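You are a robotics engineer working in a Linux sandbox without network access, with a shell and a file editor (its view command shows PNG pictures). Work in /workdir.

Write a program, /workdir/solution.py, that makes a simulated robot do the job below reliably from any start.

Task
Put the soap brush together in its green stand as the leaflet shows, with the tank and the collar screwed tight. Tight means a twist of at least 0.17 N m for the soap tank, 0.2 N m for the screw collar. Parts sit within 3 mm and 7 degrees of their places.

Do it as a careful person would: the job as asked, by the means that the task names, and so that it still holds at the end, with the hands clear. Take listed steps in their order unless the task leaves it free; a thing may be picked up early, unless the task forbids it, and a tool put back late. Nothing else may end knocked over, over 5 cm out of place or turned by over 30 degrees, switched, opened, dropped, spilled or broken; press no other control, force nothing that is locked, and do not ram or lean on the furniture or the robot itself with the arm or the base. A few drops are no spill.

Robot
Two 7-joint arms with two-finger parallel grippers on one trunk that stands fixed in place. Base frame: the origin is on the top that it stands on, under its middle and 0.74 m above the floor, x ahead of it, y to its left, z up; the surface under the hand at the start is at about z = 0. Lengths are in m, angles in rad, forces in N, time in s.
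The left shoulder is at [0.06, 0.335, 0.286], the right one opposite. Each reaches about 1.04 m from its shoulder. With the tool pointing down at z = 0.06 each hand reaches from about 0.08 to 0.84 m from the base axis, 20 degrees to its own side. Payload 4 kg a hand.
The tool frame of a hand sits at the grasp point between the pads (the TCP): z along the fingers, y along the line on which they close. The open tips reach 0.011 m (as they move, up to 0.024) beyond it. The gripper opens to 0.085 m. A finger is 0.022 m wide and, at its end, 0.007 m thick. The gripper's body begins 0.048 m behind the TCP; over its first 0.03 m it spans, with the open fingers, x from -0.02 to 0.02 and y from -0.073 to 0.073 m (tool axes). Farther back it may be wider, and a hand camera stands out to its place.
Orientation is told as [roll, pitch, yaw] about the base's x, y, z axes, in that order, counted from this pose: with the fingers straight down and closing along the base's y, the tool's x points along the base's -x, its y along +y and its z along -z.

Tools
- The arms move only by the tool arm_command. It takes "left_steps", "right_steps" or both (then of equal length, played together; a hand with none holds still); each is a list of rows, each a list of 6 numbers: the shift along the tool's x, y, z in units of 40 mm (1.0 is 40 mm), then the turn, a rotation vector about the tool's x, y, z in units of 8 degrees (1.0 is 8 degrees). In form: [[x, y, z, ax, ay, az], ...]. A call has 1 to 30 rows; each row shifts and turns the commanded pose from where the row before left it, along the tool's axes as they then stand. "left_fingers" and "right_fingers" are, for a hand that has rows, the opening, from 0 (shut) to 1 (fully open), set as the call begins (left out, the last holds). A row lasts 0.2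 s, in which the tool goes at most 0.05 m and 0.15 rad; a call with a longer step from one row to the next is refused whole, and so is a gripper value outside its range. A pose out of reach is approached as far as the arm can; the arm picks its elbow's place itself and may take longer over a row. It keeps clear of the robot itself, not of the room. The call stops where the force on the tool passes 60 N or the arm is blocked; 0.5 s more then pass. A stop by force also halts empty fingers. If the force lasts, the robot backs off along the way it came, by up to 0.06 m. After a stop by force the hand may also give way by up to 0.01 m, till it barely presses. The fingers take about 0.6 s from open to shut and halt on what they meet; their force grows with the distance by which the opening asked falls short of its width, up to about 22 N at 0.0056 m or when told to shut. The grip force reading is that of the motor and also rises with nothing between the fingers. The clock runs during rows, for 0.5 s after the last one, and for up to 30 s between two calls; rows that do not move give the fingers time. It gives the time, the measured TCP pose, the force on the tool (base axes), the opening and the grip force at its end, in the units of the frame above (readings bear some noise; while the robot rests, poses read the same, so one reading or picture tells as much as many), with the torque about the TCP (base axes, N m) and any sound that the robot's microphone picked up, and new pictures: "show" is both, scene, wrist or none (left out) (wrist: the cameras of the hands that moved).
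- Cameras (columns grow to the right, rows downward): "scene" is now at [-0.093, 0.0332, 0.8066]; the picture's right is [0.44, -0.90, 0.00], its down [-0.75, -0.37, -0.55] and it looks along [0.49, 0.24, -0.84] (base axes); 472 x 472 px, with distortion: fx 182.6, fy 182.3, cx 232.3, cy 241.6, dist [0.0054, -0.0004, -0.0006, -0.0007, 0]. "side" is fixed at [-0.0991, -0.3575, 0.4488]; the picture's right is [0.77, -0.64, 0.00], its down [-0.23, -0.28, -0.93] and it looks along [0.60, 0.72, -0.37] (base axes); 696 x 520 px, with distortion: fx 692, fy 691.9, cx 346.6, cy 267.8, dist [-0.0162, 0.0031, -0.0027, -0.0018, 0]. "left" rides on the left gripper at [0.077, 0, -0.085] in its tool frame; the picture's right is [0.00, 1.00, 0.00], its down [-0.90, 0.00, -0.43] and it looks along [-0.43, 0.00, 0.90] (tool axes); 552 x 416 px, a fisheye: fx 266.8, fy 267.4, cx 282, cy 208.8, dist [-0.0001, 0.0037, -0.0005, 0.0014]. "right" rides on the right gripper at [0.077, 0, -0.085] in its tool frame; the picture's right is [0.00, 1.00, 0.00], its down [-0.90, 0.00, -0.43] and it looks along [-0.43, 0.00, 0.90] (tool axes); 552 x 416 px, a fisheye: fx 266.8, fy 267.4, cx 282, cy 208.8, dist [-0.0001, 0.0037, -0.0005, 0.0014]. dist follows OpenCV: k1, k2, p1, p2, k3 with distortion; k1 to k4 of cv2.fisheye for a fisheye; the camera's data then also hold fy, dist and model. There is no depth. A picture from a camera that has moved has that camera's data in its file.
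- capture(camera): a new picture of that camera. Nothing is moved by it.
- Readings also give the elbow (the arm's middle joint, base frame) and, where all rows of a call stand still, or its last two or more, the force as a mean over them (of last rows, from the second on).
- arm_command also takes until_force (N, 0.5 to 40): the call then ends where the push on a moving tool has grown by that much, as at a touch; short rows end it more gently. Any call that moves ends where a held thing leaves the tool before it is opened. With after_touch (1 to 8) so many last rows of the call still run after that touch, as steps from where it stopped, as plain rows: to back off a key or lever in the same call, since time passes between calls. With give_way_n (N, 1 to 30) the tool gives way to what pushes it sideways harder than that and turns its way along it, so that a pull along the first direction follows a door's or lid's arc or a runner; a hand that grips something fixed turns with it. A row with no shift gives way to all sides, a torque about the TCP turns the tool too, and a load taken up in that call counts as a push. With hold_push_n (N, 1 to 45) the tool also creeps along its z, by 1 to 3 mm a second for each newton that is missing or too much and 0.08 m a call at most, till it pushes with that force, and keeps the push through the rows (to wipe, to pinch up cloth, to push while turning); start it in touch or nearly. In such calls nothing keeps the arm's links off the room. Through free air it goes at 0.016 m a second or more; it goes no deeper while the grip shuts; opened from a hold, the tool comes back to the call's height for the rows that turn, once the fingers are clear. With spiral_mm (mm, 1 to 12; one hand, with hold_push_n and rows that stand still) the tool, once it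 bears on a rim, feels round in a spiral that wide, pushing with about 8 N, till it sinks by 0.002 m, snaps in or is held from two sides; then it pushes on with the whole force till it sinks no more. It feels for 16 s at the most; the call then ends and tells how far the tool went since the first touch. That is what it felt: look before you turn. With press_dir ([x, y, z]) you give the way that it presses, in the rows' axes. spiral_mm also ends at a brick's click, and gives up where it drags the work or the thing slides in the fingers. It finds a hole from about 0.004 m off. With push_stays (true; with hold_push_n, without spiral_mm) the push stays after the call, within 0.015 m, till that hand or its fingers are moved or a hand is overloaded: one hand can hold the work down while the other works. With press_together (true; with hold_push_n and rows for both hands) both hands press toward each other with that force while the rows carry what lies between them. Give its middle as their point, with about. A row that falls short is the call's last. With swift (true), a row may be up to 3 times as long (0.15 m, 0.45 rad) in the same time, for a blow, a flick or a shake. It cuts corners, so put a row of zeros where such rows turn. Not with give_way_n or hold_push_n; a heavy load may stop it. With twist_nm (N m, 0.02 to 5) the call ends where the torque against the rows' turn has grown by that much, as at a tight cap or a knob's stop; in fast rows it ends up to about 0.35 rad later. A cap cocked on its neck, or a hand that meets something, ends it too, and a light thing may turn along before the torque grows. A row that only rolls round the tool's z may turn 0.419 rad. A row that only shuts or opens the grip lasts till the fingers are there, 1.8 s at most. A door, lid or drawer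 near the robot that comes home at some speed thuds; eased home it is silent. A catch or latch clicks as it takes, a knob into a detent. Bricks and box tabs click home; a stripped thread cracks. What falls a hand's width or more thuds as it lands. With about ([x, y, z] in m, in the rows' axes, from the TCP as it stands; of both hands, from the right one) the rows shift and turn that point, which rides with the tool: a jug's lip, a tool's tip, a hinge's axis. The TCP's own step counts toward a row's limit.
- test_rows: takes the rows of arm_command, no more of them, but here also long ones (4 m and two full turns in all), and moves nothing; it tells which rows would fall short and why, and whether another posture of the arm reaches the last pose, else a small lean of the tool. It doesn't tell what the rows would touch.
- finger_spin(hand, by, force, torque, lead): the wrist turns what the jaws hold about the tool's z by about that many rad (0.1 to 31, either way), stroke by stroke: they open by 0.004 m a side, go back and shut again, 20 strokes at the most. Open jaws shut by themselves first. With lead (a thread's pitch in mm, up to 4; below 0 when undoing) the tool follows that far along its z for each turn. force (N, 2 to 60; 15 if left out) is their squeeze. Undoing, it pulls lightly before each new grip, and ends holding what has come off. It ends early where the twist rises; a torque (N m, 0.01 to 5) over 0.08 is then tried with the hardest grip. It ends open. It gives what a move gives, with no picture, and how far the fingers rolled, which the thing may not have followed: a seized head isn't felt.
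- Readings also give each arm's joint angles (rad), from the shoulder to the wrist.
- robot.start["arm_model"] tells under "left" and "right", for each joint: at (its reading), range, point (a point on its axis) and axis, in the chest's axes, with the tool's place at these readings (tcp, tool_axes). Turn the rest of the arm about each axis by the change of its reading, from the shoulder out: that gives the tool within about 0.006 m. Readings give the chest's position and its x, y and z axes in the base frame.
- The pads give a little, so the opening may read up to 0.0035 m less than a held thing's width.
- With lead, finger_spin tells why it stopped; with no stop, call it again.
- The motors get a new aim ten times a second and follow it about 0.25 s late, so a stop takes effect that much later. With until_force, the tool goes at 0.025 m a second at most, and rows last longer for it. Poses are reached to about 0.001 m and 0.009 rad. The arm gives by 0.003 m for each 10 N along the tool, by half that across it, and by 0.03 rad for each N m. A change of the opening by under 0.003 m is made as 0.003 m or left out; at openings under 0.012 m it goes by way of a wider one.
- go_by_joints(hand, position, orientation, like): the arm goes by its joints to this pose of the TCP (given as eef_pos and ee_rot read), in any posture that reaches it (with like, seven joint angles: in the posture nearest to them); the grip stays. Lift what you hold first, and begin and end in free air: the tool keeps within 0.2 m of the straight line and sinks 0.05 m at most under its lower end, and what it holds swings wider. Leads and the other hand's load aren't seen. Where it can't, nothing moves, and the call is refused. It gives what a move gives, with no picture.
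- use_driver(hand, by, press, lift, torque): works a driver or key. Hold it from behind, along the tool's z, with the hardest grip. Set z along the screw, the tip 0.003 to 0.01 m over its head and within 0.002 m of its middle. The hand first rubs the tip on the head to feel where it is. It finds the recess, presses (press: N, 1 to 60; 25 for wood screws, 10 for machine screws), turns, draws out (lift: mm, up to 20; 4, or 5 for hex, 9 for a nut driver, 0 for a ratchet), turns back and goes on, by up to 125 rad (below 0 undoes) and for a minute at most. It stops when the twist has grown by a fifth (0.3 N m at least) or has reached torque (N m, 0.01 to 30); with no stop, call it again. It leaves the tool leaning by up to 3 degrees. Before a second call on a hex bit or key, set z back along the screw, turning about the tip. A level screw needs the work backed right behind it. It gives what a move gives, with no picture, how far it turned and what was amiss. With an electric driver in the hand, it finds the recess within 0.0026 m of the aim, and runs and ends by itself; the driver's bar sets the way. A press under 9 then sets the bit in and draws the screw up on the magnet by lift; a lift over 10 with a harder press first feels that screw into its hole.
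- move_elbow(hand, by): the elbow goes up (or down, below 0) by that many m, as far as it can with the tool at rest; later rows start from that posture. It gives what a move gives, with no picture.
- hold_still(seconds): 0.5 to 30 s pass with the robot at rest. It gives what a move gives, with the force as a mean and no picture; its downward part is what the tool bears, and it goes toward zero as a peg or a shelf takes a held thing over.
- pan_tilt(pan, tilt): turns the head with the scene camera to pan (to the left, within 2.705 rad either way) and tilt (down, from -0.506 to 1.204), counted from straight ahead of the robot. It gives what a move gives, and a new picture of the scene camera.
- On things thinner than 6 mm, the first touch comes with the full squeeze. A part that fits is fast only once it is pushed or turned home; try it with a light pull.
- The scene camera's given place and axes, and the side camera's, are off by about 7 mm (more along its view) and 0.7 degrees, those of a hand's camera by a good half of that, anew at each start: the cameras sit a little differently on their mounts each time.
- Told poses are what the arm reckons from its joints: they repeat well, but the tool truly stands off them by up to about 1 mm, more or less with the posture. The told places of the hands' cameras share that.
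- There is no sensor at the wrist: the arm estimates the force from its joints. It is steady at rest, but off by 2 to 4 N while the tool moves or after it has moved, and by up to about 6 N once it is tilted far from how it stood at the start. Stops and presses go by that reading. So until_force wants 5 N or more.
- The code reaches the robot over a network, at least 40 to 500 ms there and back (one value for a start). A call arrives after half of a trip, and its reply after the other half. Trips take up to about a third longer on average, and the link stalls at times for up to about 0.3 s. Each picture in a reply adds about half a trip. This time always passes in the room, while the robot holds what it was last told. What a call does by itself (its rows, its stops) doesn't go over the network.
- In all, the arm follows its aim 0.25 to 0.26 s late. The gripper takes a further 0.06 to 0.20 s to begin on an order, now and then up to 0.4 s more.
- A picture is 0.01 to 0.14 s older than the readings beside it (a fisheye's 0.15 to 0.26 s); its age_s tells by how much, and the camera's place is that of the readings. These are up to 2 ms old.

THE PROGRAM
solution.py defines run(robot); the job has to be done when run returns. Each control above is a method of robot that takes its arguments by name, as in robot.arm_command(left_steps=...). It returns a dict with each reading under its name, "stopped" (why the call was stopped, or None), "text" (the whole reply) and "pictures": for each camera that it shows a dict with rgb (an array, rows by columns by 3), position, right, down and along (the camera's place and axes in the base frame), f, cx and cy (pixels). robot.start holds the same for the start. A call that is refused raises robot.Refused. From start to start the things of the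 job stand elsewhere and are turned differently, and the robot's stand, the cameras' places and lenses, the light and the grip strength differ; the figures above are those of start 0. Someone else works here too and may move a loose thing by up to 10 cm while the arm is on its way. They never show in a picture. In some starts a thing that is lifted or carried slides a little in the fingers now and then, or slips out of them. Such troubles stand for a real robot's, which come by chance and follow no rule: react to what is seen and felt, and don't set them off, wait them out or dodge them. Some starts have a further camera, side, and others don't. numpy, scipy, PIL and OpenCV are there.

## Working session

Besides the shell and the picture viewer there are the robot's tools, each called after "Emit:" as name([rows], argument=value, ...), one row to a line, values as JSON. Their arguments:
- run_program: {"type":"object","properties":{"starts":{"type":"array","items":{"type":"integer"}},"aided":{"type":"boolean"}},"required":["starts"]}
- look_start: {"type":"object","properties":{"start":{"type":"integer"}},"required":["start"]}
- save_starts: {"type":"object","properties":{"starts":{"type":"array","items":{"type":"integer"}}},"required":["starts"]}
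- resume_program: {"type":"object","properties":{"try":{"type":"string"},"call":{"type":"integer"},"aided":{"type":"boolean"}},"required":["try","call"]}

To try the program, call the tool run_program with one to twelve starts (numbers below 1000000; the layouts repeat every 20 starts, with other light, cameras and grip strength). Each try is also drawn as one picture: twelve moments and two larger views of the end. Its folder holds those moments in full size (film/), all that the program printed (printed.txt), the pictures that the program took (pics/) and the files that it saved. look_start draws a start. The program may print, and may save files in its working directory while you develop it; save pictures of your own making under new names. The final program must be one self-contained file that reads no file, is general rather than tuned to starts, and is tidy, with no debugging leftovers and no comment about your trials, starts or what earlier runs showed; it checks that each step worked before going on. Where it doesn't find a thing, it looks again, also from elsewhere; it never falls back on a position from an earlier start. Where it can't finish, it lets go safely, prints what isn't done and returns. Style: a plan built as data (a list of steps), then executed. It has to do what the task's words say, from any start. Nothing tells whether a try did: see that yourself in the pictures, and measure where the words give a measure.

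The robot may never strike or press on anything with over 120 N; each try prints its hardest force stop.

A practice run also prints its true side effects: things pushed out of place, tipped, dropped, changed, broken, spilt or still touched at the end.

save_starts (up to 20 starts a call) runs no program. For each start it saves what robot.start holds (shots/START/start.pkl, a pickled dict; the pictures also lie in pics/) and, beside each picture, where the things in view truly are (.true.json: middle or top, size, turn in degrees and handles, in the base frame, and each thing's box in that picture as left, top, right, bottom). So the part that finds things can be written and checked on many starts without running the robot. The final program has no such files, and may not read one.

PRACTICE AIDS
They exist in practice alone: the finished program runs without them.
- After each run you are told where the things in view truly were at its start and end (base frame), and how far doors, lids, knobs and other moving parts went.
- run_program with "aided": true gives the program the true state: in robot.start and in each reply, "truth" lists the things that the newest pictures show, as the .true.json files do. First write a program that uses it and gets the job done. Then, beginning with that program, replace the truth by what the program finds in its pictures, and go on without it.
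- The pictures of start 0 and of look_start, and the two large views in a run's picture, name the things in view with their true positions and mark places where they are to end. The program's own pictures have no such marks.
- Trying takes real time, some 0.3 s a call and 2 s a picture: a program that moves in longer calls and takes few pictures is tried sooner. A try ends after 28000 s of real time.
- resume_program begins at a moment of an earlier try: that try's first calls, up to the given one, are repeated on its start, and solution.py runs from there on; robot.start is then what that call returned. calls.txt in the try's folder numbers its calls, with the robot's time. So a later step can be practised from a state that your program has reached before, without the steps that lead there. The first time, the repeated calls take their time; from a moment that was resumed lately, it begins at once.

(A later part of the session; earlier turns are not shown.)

View /workdir/m.png

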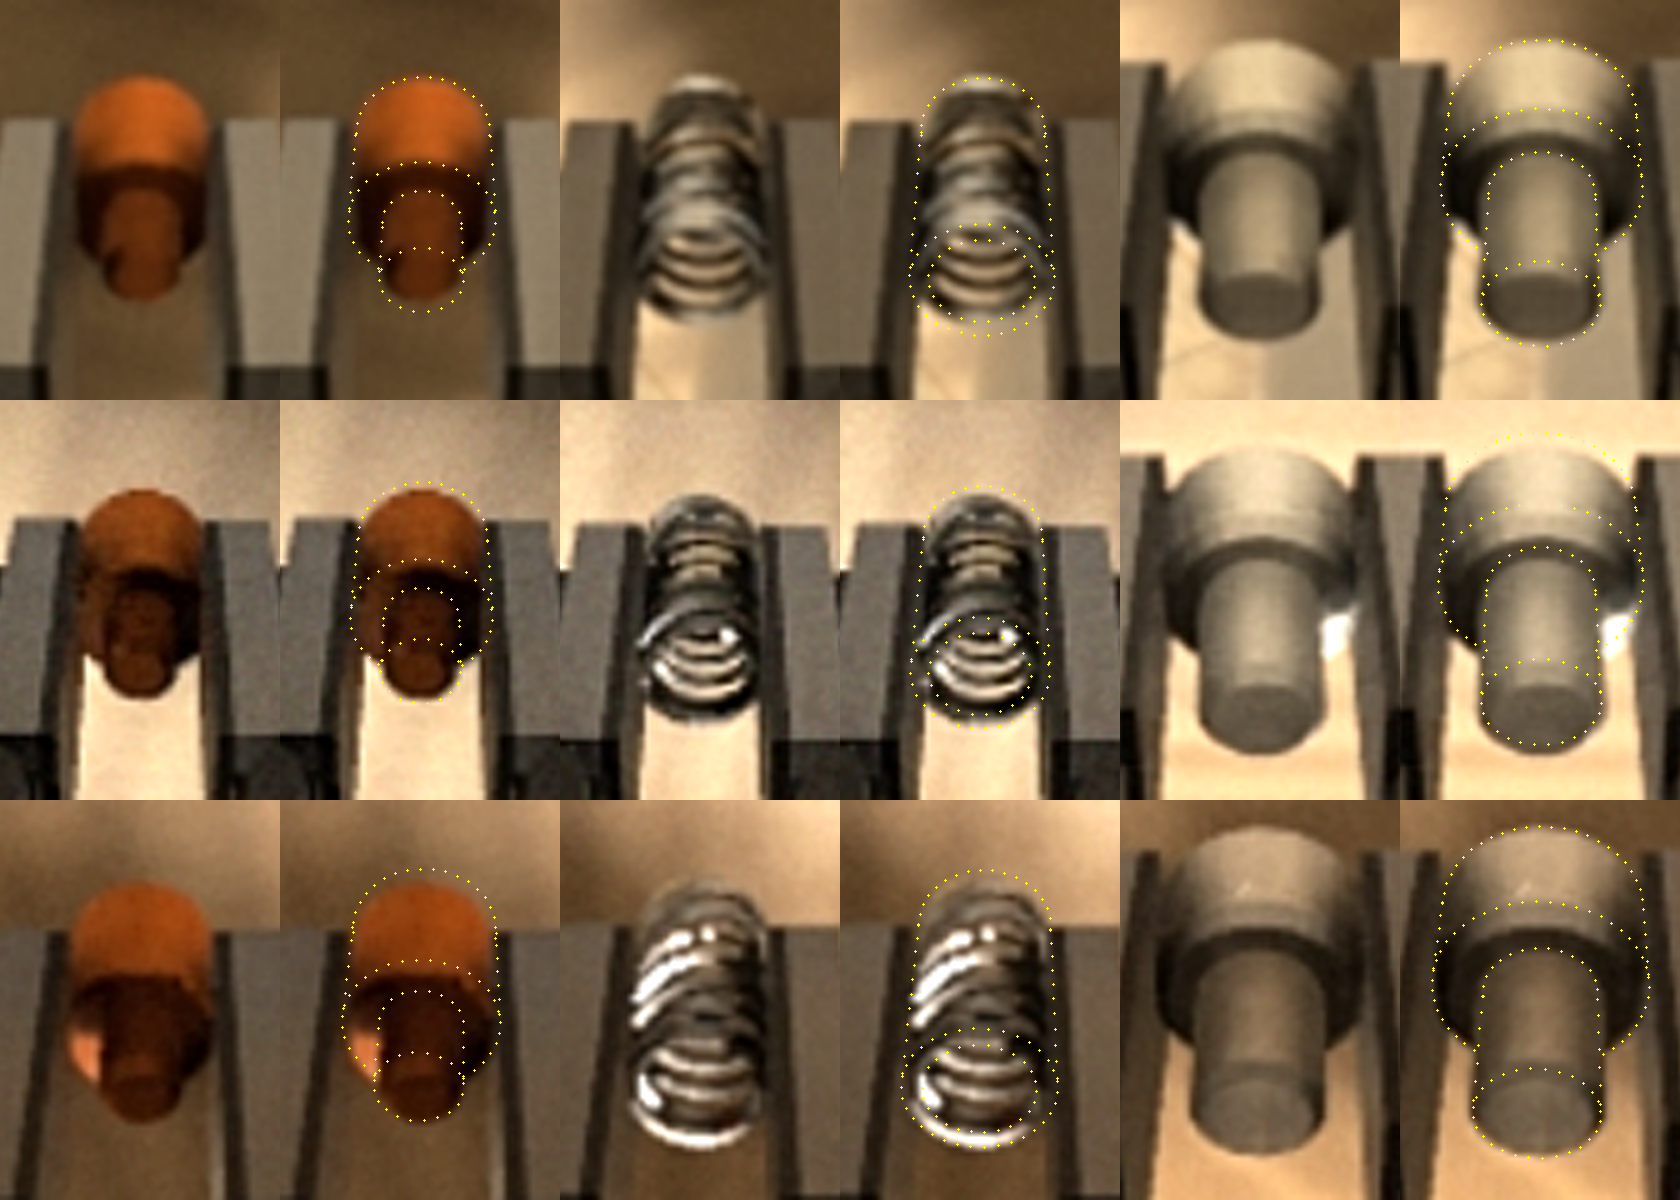

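```bash
cd /workdir && wc -l src/*.py dev/*.py | tail -50 && cat src/a_geometry.py src/b_parts.py
```

```text
   160 src/a_geometry.py
    82 src/b_parts.py
   142 src/c_view.py
   152 src/d_edges.py
   122 src/d_find.py
   169 src/e_motion.py
    53 src/f_plans.py
    85 dev/base.py
    14 dev/e1.py
    18 dev/e10.py
    35 dev/e11.py
    36 dev/e12.py
     7 dev/e13.py
    11 dev/e14.py
     8 dev/e15.py
    39 dev/e16.py
    18 dev/e17.py
    14 dev/e2.py
    28 dev/e3.py
    31 dev/e4.py
    26 dev/e5.py
    32 dev/e6.py
    10 dev/e7.py
     9 dev/e8.py
    13 dev/e9.py
     7 dev/hops.py
   166 dev/job_aided.py
    14 dev/job_survey.py
    30 dev/kin.py
    66 dev/lib.py
    43 dev/p1.py
    36 dev/p10.py
     3 dev/p11.py
    19 dev/p12.py
    36 dev/p13.py
     7 dev/p14.py
    32 dev/p2.py
    24 dev/p3.py
    36 dev/p4.py
    47 dev/p5.py
    35 dev/p6.py
    14 dev/p7.py
    20 dev/p8.py
    12 dev/p9.py
    56 dev/recorder.py
    29 dev/survey.py
    25 dev/x1.py
  2071 total
import math
from dataclasses import dataclass
from functools import cached_property, lru_cache
from itertools import combinations, islice, product

import cv2
import numpy as np
from scipy import ndimage
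from scipy.optimize import least_squares
from scipy.spatial.transform import Rotation

MM = 0.001
UP = np.array([0.0, 0.0, 1.0])
HANDS = ("left", "right")


class Trouble(Exception):
    """A step cannot be carried out as things stand."""


# ---------------------------------------------------------------- geometry

ZERO_TOOL = np.diag([-1.0, 1.0, -1.0])
FULL_OPENING = 0.085


def axes_from_angles(angles):
    return Rotation.from_euler("xyz", angles).as_matrix() @ ZERO_TOOL


def angles_from_axes(axes):
    return Rotation.from_matrix(axes @ ZERO_TOOL).as_euler("xyz")


def level(heading):
    return np.array([math.cos(heading), math.sin(heading), 0.0])


def tool_axes(heading, tilt=0.0):
    """Fingers down with the camera toward `heading`; `tilt` swings the fingers up toward that side."""
    x = math.cos(tilt) * level(heading) + math.sin(tilt) * UP
    z = math.sin(tilt) * level(heading) - math.cos(tilt) * UP
    return np.column_stack([x, np.cross(z, x), z])


def at(xy, z):
    return np.array([xy[0], xy[1], z], float)


def wrap(angle):
    return (angle + math.pi) % (2 * math.pi) - math.pi


def unit(vectors):
    return vectors / np.maximum(np.linalg.norm(vectors, axis=-1, keepdims=True), 1e-12)


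def across_axis(axis, angles):
    """Unit vectors all round an axis."""
    first = unit(np.cross(axis, [1.0, 0.0, 0.0] if abs(axis[0]) < 0.8 else [0.0, 1.0, 0.0]))
    return np.outer(np.cos(angles), first) + np.outer(np.sin(angles), np.cross(axis, first))


def tip_reach(opening):
    """How far the fingertips stand beyond the TCP; they move on an arc as they close."""
    return math.sqrt(0.0575 ** 2 - (opening / 2 - 0.0057) ** 2) - 0.033


class Kinematics:
    """Forward and inverse kinematics of one arm, from the robot's own model."""

    def __init__(self, start, hand):
        model = start["arm_model"][hand]
        chest, origin = np.array(start["chest axes"], float).T, np.array(start["chest position"], float)
        self.zero, self.limits = np.array(model["at"]), np.array(model["range"])
        self.points = np.array(model["point"]) @ chest.T + origin
        self.axes = np.array(model["axis"]) @ chest.T
        self.axes /= np.linalg.norm(self.axes, axis=1)[:, None]
        self.cross = [np.cross(np.eye(3), axis) for axis in self.axes]
        self.tcp = chest @ np.array(model["tcp"]) + origin
        self.tool = Rotation.from_matrix(chest @ np.array(model["tool_axes"]).T).as_matrix()
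        tcp, _, joints, _ = self.forward(np.zeros(7))
        self.shoulder = joints[1]
        self.upper, self.fore, self.hand = np.diff([joints[1, 2], joints[3, 2], joints[5, 2], tcp[2]])

    def forward(self, q):
        """TCP, tool axes, and a point and the axis of every joint."""
        turn, shift = np.eye(3), np.zeros(3)
        joints, axes = np.zeros((7, 3)), np.zeros((7, 3))
        for i, (angle, k) in enumerate(zip(q - self.zero, self.cross)):
            joints[i], axes[i] = turn @ self.points[i] + shift, turn @ self.axes[i]
            turn = turn @ (np.eye(3) + math.sin(angle) * k + (1 - math.cos(angle)) * k @ k)
            shift = joints[i] - turn @ self.points[i]
        return turn @ self.tcp + shift, turn @ self.tool, joints, axes

    def margin(self, q):
        return min((q - self.limits[:, 0]).min(), (self.limits[:, 1] - q).min())

    def refine(self, position, axes, q):
        """The posture next to q, with the same elbow roll, that gives the pose; None if there is none."""
        q, free = np.array(q, float), [0, 1, 3, 4, 5, 6]
        for _ in range(12):
            tcp, tool, joints, directions = self.forward(q)
            error = np.r_[position - tcp, 0.15 * np.cross(tool.T, axes.T).sum(axis=0)]
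            if np.linalg.norm(error) < 2e-4:
                return q
            jacobian = np.vstack([np.cross(directions, tcp - joints).T, 0.3 * directions.T])[:, free]
            step = jacobian.T @ np.linalg.solve(jacobian @ jacobian.T + 2e-5 * np.eye(6), error)
            q[free] += step * min(1.0, 0.4 / np.abs(step).max())
        return None

    def postures(self, position, axes):
        """Elbow-up postures for a pose, the one with the least wrist roll first."""
        wrist = position - self.hand * axes[:, 2] - self.shoulder
        bend = (wrist @ wrist - self.upper ** 2 - self.fore ** 2) / (2 * self.upper * self.fore)
        if abs(bend) >= 1:
            return []
        q = np.zeros(7)
        q[0] = math.atan2(wrist[1], wrist[0]) * np.sign(self.axes[0, 2])
        q[3] = math.acos(bend)
        q[1] = math.atan2(math.hypot(*wrist[:2]), wrist[2]) - math.atan2(
            self.fore * math.sin(q[3]), self.upper + self.fore * bend)
        _, tool, _, directions = self.forward(q)
        m = tool.T @ axes
        signs = np.sign([directions[4] @ tool[:, 2], directions[5] @ tool[:, 1], directions[6] @ tool[:, 2]])
        roll, pitch = math.atan2(m[1, 2], m[0, 2]), math.acos(np.clip(m[2, 2], -1, 1))
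        spin = math.atan2(m[2, 1], -m[2, 0])
        found = []
        for wrist_angles in ([roll, pitch, spin], [roll + math.pi, -pitch, spin + math.pi]):
            q[4:] = wrap(signs * wrist_angles)
            solved = self.refine(position, axes, q) if self.margin(q) > -0.05 else None
            if solved is not None and self.margin(solved) > 0.03:
                found.append(solved)
        return sorted(found, key=lambda posture: abs(posture[4]))


def hand_spheres(opening):
    """Rows of (x, y, z, radius) in the tool frame that cover the gripper and its camera."""
    tip, pad = tip_reach(opening), opening / 2 + 0.004
    half = [(x, pad, tip - back, 0.007) for back in (0.005, 0.016) for x in (-0.005, 0.005)]
    half += [(0, pad + 0.006, tip - 0.034, 0.014), (0, 0.7 * pad + 0.02, -0.042, 0.018),
             (0, 0.044 + 0.12 * opening, -0.065, 0.021), (0, 0.015, -0.07, 0.024), (0, 0.018, -0.098, 0.038)]
    middle = [(0, 0, -0.135, 0.046), (0.077, 0, -0.098, 0.026), (0.055, 0, -0.125, 0.028)]
    return np.array(half + [(x, -y, z, r) for x, y, z, r in half] + middle)


def link_spheres(joints, tcp):
    """Spheres over the forearm and the wrist, down to the gripper's flange."""
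    elbow, wrist = joints[3], joints[5]
    fore = [(*(elbow + (wrist - elbow) * t), 0.062) for t in np.linspace(0, 1, 7)]
    return np.array(fore + [(*(wrist + (tcp - wrist) * t), 0.052) for t in (0.15, 0.3, 0.43)])


def placed(spheres, position, axes):
    return np.column_stack([spheres[:, :3] @ axes.T + position, spheres[:, 3]])


def gap_between(first, second):
    apart = np.linalg.norm(first[:, None, :3] - second[None, :, :3], axis=2)
    return (apart - first[:, None, 3] - second[None, :, 3]).min()


# ---------------------------------------------------------------- the parts

@dataclass(frozen=True, eq=False)
class Part:
    """A turned shape. Its sizes are in mm; heights count from its own foot, `seat` from the table."""

    name: str
    outline: tuple          # half cross-section as (radius, height) corners
    tint: tuple             # its warmth and greenness, less those of the table
    merit: float            # how well it usually matches this shape and tint
    seat: float             # height of its foot in the finished brush
    width: float = 0.0      # between the pads when it is held
    tips: float = 0.0       # height of the fingertips when it is held
    thread: float = 0.0     # how far it sinks while it is screwed home
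    tight: float = 0.0      # the twist that it needs, N m
    soft: bool = False

    @property
    def radius(self):
        return max(r for r, _ in self.outline) * MM

    @property
    def height(self):
        return max(z for _, z in self.outline) * MM


STAND = Part("stand", ((0, 0), (38, 0), (38, 22), (30, 22), (28, 19), (28, 6), (0, 6)),
             tint=(-0.48, 0.15), merit=0.45, seat=0)
HEAD = Part("bristle head", ((0, 0), (25.5, 0), (25.5, 22), (27, 22), (27, 28), (19, 30), (19, 38), (8.1, 37.6),
                             (7.7, 28.5), (0, 28.5)),
            tint=(-0.75, -0.13), merit=0.55, seat=6, width=53.4, tips=21)
VALVE = Part("soap valve", ((0, 0), (7, 0), (7.2, 16), (3.7, 16), (3.8, 24.5), (0, 24.5)),
             tint=(0.5, 0), merit=0.42, seat=34, width=13.9, tips=11)
SPRING = Part("pump spring", ((5, 0), (6.6, 0), (6.6, 26), (5, 26)),
              tint=(-0.16, -0.015), merit=0.26, seat=50, width=12.9, tips=12)
PISTON = Part("pump piston", ((7.7, 0), (9.7, 0), (9.7, 12), (5.2, 12.7), (5.3, 27.7), (0, 27.7), (0, 10), (7.7, 10)),
              tint=(-0.2, -0.015), merit=0.44, seat=66, width=19.1, tips=2)
TANK = Part("soap tank", ((21, 0), (26, 0), (26, 41), (16.7, 44), (16.7, 52), (10.5, 52), (10.5, 42), (21, 40)),
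            tint=(-0.45, -0.03), merit=0.45, seat=34, width=51.6, tips=20, thread=6, tight=0.17)
BUTTON = Part("pump button", ((0, 0), (16.4, 0), (16.4, 2), (11.2, 2.5), (11.2, 17.6), (8.5, 20.3), (0, 20.3)),
              tint=(-0.05, 0.35), merit=0.52, seat=86, width=22, tips=7, soft=True)
COLLAR = Part("screw collar", ((18.7, 0), (22, 0), (22, 14), (12.4, 14), (12.4, 12.5), (18.7, 12.5)),
              tint=(-0.65, -0.13), merit=0.52, seat=78, width=43.5, tips=3, thread=6, tight=0.2)
PARTS = (STAND, HEAD, VALVE, SPRING, PISTON, TANK, BUTTON, COLLAR)
PITCH = 3 * MM


@dataclass
class Thing:
    """A part where it is: the middle of its foot, and its axis from foot to top."""

    part: Part
    foot: np.ndarray
    axis: np.ndarray

    @property
    def middle(self):
        return self.foot + self.axis * self.part.height / 2

    def shifted(self, shift):
        return Thing(self.part, self.foot + shift, self.axis)

    def distance(self, points):
        """From each point to the cylinder that encloses the part."""
        offset = points - self.middle
        along = offset @ self.axis
        across = np.linalg.norm(offset - along[:, None] * self.axis, axis=1)
        gaps = np.stack([across - self.part.radius, np.abs(along) - self.part.height / 2])
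        return np.linalg.norm(np.maximum(gaps, 0), axis=0) + np.minimum(gaps.max(axis=0), 0)

    def spheres(self):
        """Rows of (x, y, z, radius) that fill the enclosing cylinder."""
        size = min(self.part.radius, self.part.height / 2, 0.012)
        ring = (self.part.radius - size) * across_axis(self.axis, np.arange(8) * math.pi / 4)
        centres = np.vstack([self.foot + self.axis * z + ring for z in (size, self.part.height - size)])
        return np.column_stack([centres, np.full(len(centres), 1.2 * size)])


def standing(part, xy, z=0.0):
    return Thing(part, at(xy, z), UP)
```

```bash
cd /workdir && cat src/c_view.py src/d_edges.py
```

```text
# ---------------------------------------------------------------- pictures

def table_grid(x_range, y_range, step):
    x, y = np.meshgrid(np.arange(*x_range, step), np.arange(*y_range, step), indexing="ij")
    return np.dstack([x, y, np.zeros_like(x)])


def disc(radius):
    return cv2.getStructuringElement(cv2.MORPH_ELLIPSE, (2 * radius + 1, 2 * radius + 1))


class Camera:
    """A hand's camera: its place on the tool as first told, and what has been learnt about it since."""

    def __init__(self, picture, position, axes):
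        self.place = axes.T @ (picture["position"] - position)
        self.axes = axes.T @ Rotation.from_matrix(
            np.column_stack([picture["right"], picture["down"], picture["along"]])).as_matrix()
        self.mount = np.zeros(6)            # a shift and a turn in its own axes that correct the place
        self.table = np.zeros((0, 2))       # tints of the table top in its pictures


class View:
    """A picture of a hand's camera, taken at this pose and opening of the tool."""

    def __init__(self, picture, camera, position, axes, opening):
        self.rgb, self.camera = picture["rgb"], camera
        self.tcp, self.tool, self.opening = position, axes, opening
        self.focal = np.array([picture["f"], picture.get("fy", picture["f"])])
        self.centre = np.array([picture["cx"], picture["cy"]])
        self.dist = np.array(picture["dist"][:4])
        self.size = np.array(self.rgb.shape[1::-1])
        self.remount()
        rows, columns = np.indices(self.rgb.shape[:2])
        self.lens = np.hypot(columns - self.centre[0], rows - self.centre[1]) < 1.05 * self.focal[0]
        self.usable = self.lens & ~self.covered(placed(hand_spheres(opening), position, axes))
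        red, green, blue = np.moveaxis(np.log(cv2.GaussianBlur(self.rgb.astype(np.float32), (0, 0), 0.7) + 6), 2, 0)
        self.raw_tints = np.dstack([red - blue, green - (red + blue) / 2])
        pixels = self.project(table_grid((0.12, 0.48), (-0.08, 0.4), 0.02))
        camera.table = np.vstack([camera.table, self.sample(self.raw_tints, pixels)[self.flag(self.usable, pixels)]])

    @cached_property
    def tints(self):
        """Warmth and greenness of each pixel, less those of the table top round it."""
        tints = self.raw_tints - np.median(self.camera.table, axis=0).astype(np.float32)
        warmth, greenness = np.moveaxis(cv2.GaussianBlur(tints, (0, 0), 1.5), 2, 0)
        bare = ((np.abs(warmth - 0.03) < 0.16) & (np.abs(greenness) < 0.045) & self.usable).astype(np.float32)
        return tints - cv2.blur(tints * bare[..., None], (41, 41)) / (cv2.blur(bare, (41, 41))[..., None] + 0.03)

    @cached_property
    def slopes(self):
        """xx, xy and yy of the colour gradient, in units of the picture's grain."""
        mix = np.array([[0.58, 0.58, 0.58], [1.4, 0, -1.4], [-0.8, 1.6, -0.8]], np.float32)
        image = cv2.GaussianBlur(self.rgb.astype(np.float32) @ mix.T, (0, 0), 0.8)
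        dx, dy = cv2.Scharr(image, -1, 1, 0) / 32, cv2.Scharr(image, -1, 0, 1) / 32
        tensor = np.dstack([(dx * dx).sum(axis=2), (dx * dy).sum(axis=2), (dy * dy).sum(axis=2)])
        return tensor / max(np.median(tensor[..., 0] + tensor[..., 2]), 1.0)

    def remount(self):
        camera = self.camera
        self.place = self.tcp + self.tool @ (camera.place + camera.axes @ camera.mount[:3])
        self.axes = self.tool @ camera.axes @ Rotation.from_rotvec(camera.mount[3:]).as_matrix()

    def project(self, points):
        local = (points - self.place) @ self.axes
        across = np.maximum(np.hypot(local[..., 0], local[..., 1]), 1e-9)
        angle = np.arctan2(across, local[..., 2])
        bent = angle * np.polyval(np.r_[self.dist[::-1], 1.0], np.minimum(angle, 1.5) ** 2)
        return self.centre + self.focal * local[..., :2] * (bent / across)[..., None]

    def worth(self, points):
        """How much this picture can tell about points on the table: more from near by and from above."""
        offset = self.place - points
        reach = np.linalg.norm(offset, axis=-1)
        return np.maximum(offset[..., 2] / reach - 0.45, 0) / reach ** 2

    def covered(self, spheres):
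        """The pixels behind these spheres."""
        mask = np.zeros(self.rgb.shape[:2], np.uint8)
        for *centre, radius in spheres:
            offset = centre - self.place
            reach = np.linalg.norm(offset)
            if reach > 1.3 * radius and offset @ self.axes[:, 2] > 0.2 * reach:
                ring = across_axis(offset / reach, np.arange(16) * math.pi / 8) * radius
                cv2.fillConvexPoly(mask, np.round(self.project(centre + ring)).astype(np.int32), 1)
        return mask > 0

    def silhouette(self, thing, margin):
        """The pixels behind a part's enclosing cylinder."""
        ring = across_axis(thing.axis, np.arange(16) * math.pi / 8) * (thing.part.radius + margin)
        corners = np.vstack([thing.foot + ring, thing.foot + thing.axis * (thing.part.height + margin) + ring])
        mask = np.zeros(self.rgb.shape[:2], np.uint8)
        cv2.fillConvexPoly(mask, cv2.convexHull(np.round(self.project(corners)).astype(np.int32)), 1)
        return mask > 0

    def flag(self, mask, pixels):
        """A mask's value at pixels; False outside the picture."""
        index = np.round(pixels).astype(int)
        inside = ((index >= 0) & (index < self.size)).all(axis=-1)
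        index = np.clip(index, 0, self.size - 1)
        return inside & mask[index[..., 1], index[..., 0]]

    def sample(self, image, pixels):
        flat = pixels.reshape(len(pixels), -1, 2).astype(np.float32)
        values = cv2.remap(image, flat, None, cv2.INTER_LINEAR, borderMode=cv2.BORDER_REPLICATE)
        return values.reshape(pixels.shape[:-1] + image.shape[2:])


def bare_table(view, things):
    """The pixels that surely show the table top, or one of these things on it."""
    warmth, greenness = np.moveaxis(cv2.GaussianBlur(view.tints, (0, 0), 1.0), 2, 0)
    bare = (warmth > -0.09) & (warmth < 0.25) & (np.abs(greenness) < 0.045)
    for thing in things:
        bare |= view.silhouette(thing, 0.008)
    bare = cv2.morphologyEx((bare & view.usable).astype(np.uint8), cv2.MORPH_OPEN, disc(8))
    return cv2.erode(bare, disc(2)) > 0


class Room:
    """What stands on the table apart from the parts: a height for each cell, up to the lowest free line of sight."""

    CELL, TALLEST = 0.008, 0.28
    X, Y = (-0.2, 0.9), (-0.7, 0.8)

    def __init__(self, views, things):
        ground = table_grid(self.X, self.Y, self.CELL)
        heights = np.full(ground.shape[:2], self.TALLEST)
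        for view in views:
            bare = bare_table(view, things)
            for z in np.arange(0, self.TALLEST, self.CELL):
                free = view.flag(bare, view.project(ground + z * UP))
                heights[free] = np.minimum(heights[free], z)
        self.heights = ndimage.grey_closing(ndimage.grey_opening(heights, size=2), size=3)
        solid = self.heights[:, :, None] > np.arange(self.CELL / 2, self.TALLEST + 0.16, self.CELL)
        self.field = (ndimage.distance_transform_edt(~solid) - ndimage.distance_transform_edt(solid)) * self.CELL
        self.field -= np.sign(self.field) * self.CELL / 2

    def distance(self, points):
        index = (points - [self.X[0], self.Y[0], self.CELL / 2]) / self.CELL
        return ndimage.map_coordinates(self.field, index.T, order=1, mode="nearest")


# ---------------------------------------------------------------- fitting shapes to edges

@lru_cache(maxsize=None)
def section(part):
    """Which cells of a quarter-millimetre (radius, height) grid lie well inside the part."""
    corners = np.array(part.outline, float)
    corners[corners[:, 0] == 0, 0] = -1
    inside = np.zeros((400, 400), np.uint8)
    cv2.fillPoly(inside, [np.round(corners[:, ::-1] * 4 + [8, 0]).astype(np.int32)], 1)
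    return cv2.erode(inside, disc(1)) > 0


def hides(thing, points, eye):
    """Whether the thing stands between each point and the eye."""
    rays = points[:, None] + unit(eye - points)[:, None] * np.geomspace(0.0008, 0.1, 48)[:, None] - thing.foot
    height = rays @ thing.axis
    radius = np.sqrt(np.maximum((rays * rays).sum(axis=2) - height ** 2, 0))
    cells = np.clip(np.round([radius * 4000, height * 4000 + 8]), 0, 399).astype(int)
    return section(thing.part)[cells[0], cells[1]].any(axis=1)


def edge_marks(thing, view, spacing=2.5):
    """Points, `spacing` pixels apart, and directions along a part's rims and along its contours from this side."""
    eye = view.place - thing.foot
    lift = eye @ thing.axis
    aside = np.linalg.norm(eye - lift * thing.axis)
    toward = unit(eye - lift * thing.axis + 1e-9)
    across = np.cross(thing.axis, toward)
    step = spacing * np.linalg.norm(eye) / view.focal[0]
    corners = np.array(thing.part.outline) * MM
    marks = []      # angle, radius, height, and the direction's share round, outward and upward
    for (r, z), (next_r, next_z) in zip(corners, np.roll(corners, -1, axis=0)):
        if r > 0:
            count = 2 * math.ceil(math.pi * r / step)
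            marks += [(angle, r, z, 1, 0, 0) for angle in (np.arange(count) + 0.5) * 2 * math.pi / count]
        out, up = next_r - r, next_z - z
        if r > 0 and up > 0 and abs(up * r + out * (lift - z)) < up * aside:
            angle = math.acos((up * r + out * (lift - z)) / (up * aside))
            count = round(np.linalg.norm(np.cross(unit(eye), out * across + up * thing.axis)) / step)
            marks += [(side * angle, r + out * t, z + up * t, 0, out, up)
                      for t in (np.arange(count) + 0.5) / max(count, 1) for side in (-1, 1)]
    angle, r, z, round_, out, up = np.array(marks).T[..., None]
    radial = np.cos(angle) * toward + np.sin(angle) * across
    return (thing.foot + r * radial + z * thing.axis,
            unit(round_ * np.cross(thing.axis, radial) + out * radial + up * thing.axis))


def visible_marks(view, thing, around=()):
    """The marks of a part that neither it nor the things around it hide; the tank is clear."""
    points, directions = edge_marks(thing, view)
    for other in (thing, *(other for other in around if other.part is not TANK)):
        seen = ~hides(other, points, view.place)
        points, directions = points[seen], directions[seen]
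    return points, directions


class Sketch:
    """Marks on edges that a view should show, as far as they fall within a mask."""

    def __init__(self, view, points, directions, mask):
        self.view = view
        pixels = view.project(points)
        keep = view.flag(mask, pixels)
        self.share = keep.sum() / max(len(keep), 1)
        self.points, self.pixels = points[keep], pixels[keep]
        along = unit(view.project(self.points + 0.1 * MM * directions[keep]) - self.pixels)
        self.normals = along[:, ::-1] * [1, -1]

    def slopes(self, pixels):
        """The squared slope across and along the edges when the marks stand at these pixels."""
        xx, xy, yy = np.moveaxis(self.view.sample(self.view.slopes, pixels), -1, 0)
        x, y = self.normals.T
        across = np.maximum(xx * x * x + 2 * xy * x * y + yy * y * y, 0)
        return across, xx + yy - across

    def agreement(self, pixels):
        """How well the picture's edges run like the sketch's: about 0 by chance, 1 at best."""
        across, along = self.slopes(pixels)
        return ((across - along) / (across + along + 4)).mean(axis=-1)

    def strength(self, pixels):
        across, along = self.slopes(pixels)
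        return np.log1p(across / (4 + along)).mean(axis=-1)

    def flow(self, shifts):
        """How the marks move in the picture for each of these small shifts of their points."""
        return np.array([self.view.project(self.points + shift) - self.pixels for shift in shifts])


def lattice(count, dimensions=2):
    """Whole-number points of a square or cube round the origin."""
    return np.indices([2 * count + 1] * dimensions).reshape(dimensions, -1).T - count


def align(sketches, flows, reach, weights=None):
    """The mix of flows, each up to `reach`, that best lays sketches on their pictures; and how well they then agree."""
    def rate(measure, mixes):
        return np.average([measure(sketch, sketch.pixels + np.tensordot(mixes, flow, 1))
                           for sketch, flow in zip(sketches, flows)], axis=0, weights=weights)

    steps = 1.5 / np.sqrt(np.square(flows[0]).sum(axis=2).mean(axis=1))
    counts = np.ceil(reach / steps).astype(int)
    mixes = (np.indices(2 * counts + 1).reshape(len(steps), -1).T - counts) * steps
    for finer in (0.4, 0.2, 0.08):
        mixes = mixes[np.argmax(rate(Sketch.strength, mixes))] + lattice(2, len(steps)) * finer * steps
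    best = mixes[np.argmax(rate(Sketch.strength, mixes))]
    return best, rate(Sketch.agreement, best[None])[0]


def fit(view, thing, reach, around=()):
    """The thing shifted over the table onto its edges in the picture, and how well they agree; 0 if it isn't in view."""
    if not view.worth(thing.middle) or not view.flag(view.lens, view.project(thing.middle)):
        return thing, 0.0
    sketch = Sketch(view, *visible_marks(view, thing, around), view.usable)
    if sketch.share < 0.6:
        return thing, 0.0
    shift, agreement = align([sketch], [sketch.flow(np.eye(3)[:2] * MM)], reach / MM)
    return thing.shifted(at(shift, 0) * MM), agreement


def fit_held(view, thing):
    """A held part slid and tipped between the pads onto its edges in the picture, and how well they agree."""
    points, directions = visible_marks(view, thing)
    x, y, z = view.tool.T
    between = np.abs((points - view.tcp) @ y) < view.opening / 2 - 0.3 * MM
    sketch = Sketch(view, points[between], directions[between], view.lens)
    sight = unit(thing.middle - view.place)
    across, degree = np.cross(y, sight), math.radians(1) * y
    flows = sketch.flow([across * MM, sight * MM, np.cross(degree, sketch.points - thing.middle)])
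    mix, agreement = align([sketch], [flows], np.array([6, 4, 10]))
    turn = Rotation.from_rotvec(degree * mix[2])
    middle = thing.middle + (mix[0] * across + mix[1] * sight) * MM
    return Thing(thing.part, middle + turn.apply(thing.foot - thing.middle), turn.apply(thing.axis)), agreement


FINGER_EDGES = np.array([     # ends of the edges of one open fingertip, in mm in the tool frame
    [(11, 43, 7.1), (11, 49.1, 7.1)], [(11, 44.2, -27.1), (11, 49.1, -27.1)],
    [(11, 44.2, 5), (11, 44.2, -25)], [(11, 49.1, 5), (11, 49.1, -25)],
    [(7, 42, 8.8), (-7, 42, 8.8)], [(-9.2, 42, 3), (-9.2, 42, -17)]])


def sight_finger(views, side):
    """A point of an open finger, and the pixel at which these pictures of one camera show it."""
    ends = FINGER_EDGES * [1, side, 1] * MM
    points = np.linspace(ends[:, 0], ends[:, 1], 10, axis=1).reshape(-1, 3)
    directions = np.repeat(unit(ends[:, 1] - ends[:, 0]), 10, axis=0)
    sketches = [Sketch(view, view.tcp + points @ view.tool.T, directions @ view.tool.T, view.lens) for view in views]
    offset, agreement = align(sketches, [np.eye(2)[:, None]] * len(views), 24)
    point = sketches[0].points.mean(axis=0)
    return [(views[0], point, views[0].project(point) + offset)] if agreement > 0.4 else []
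```

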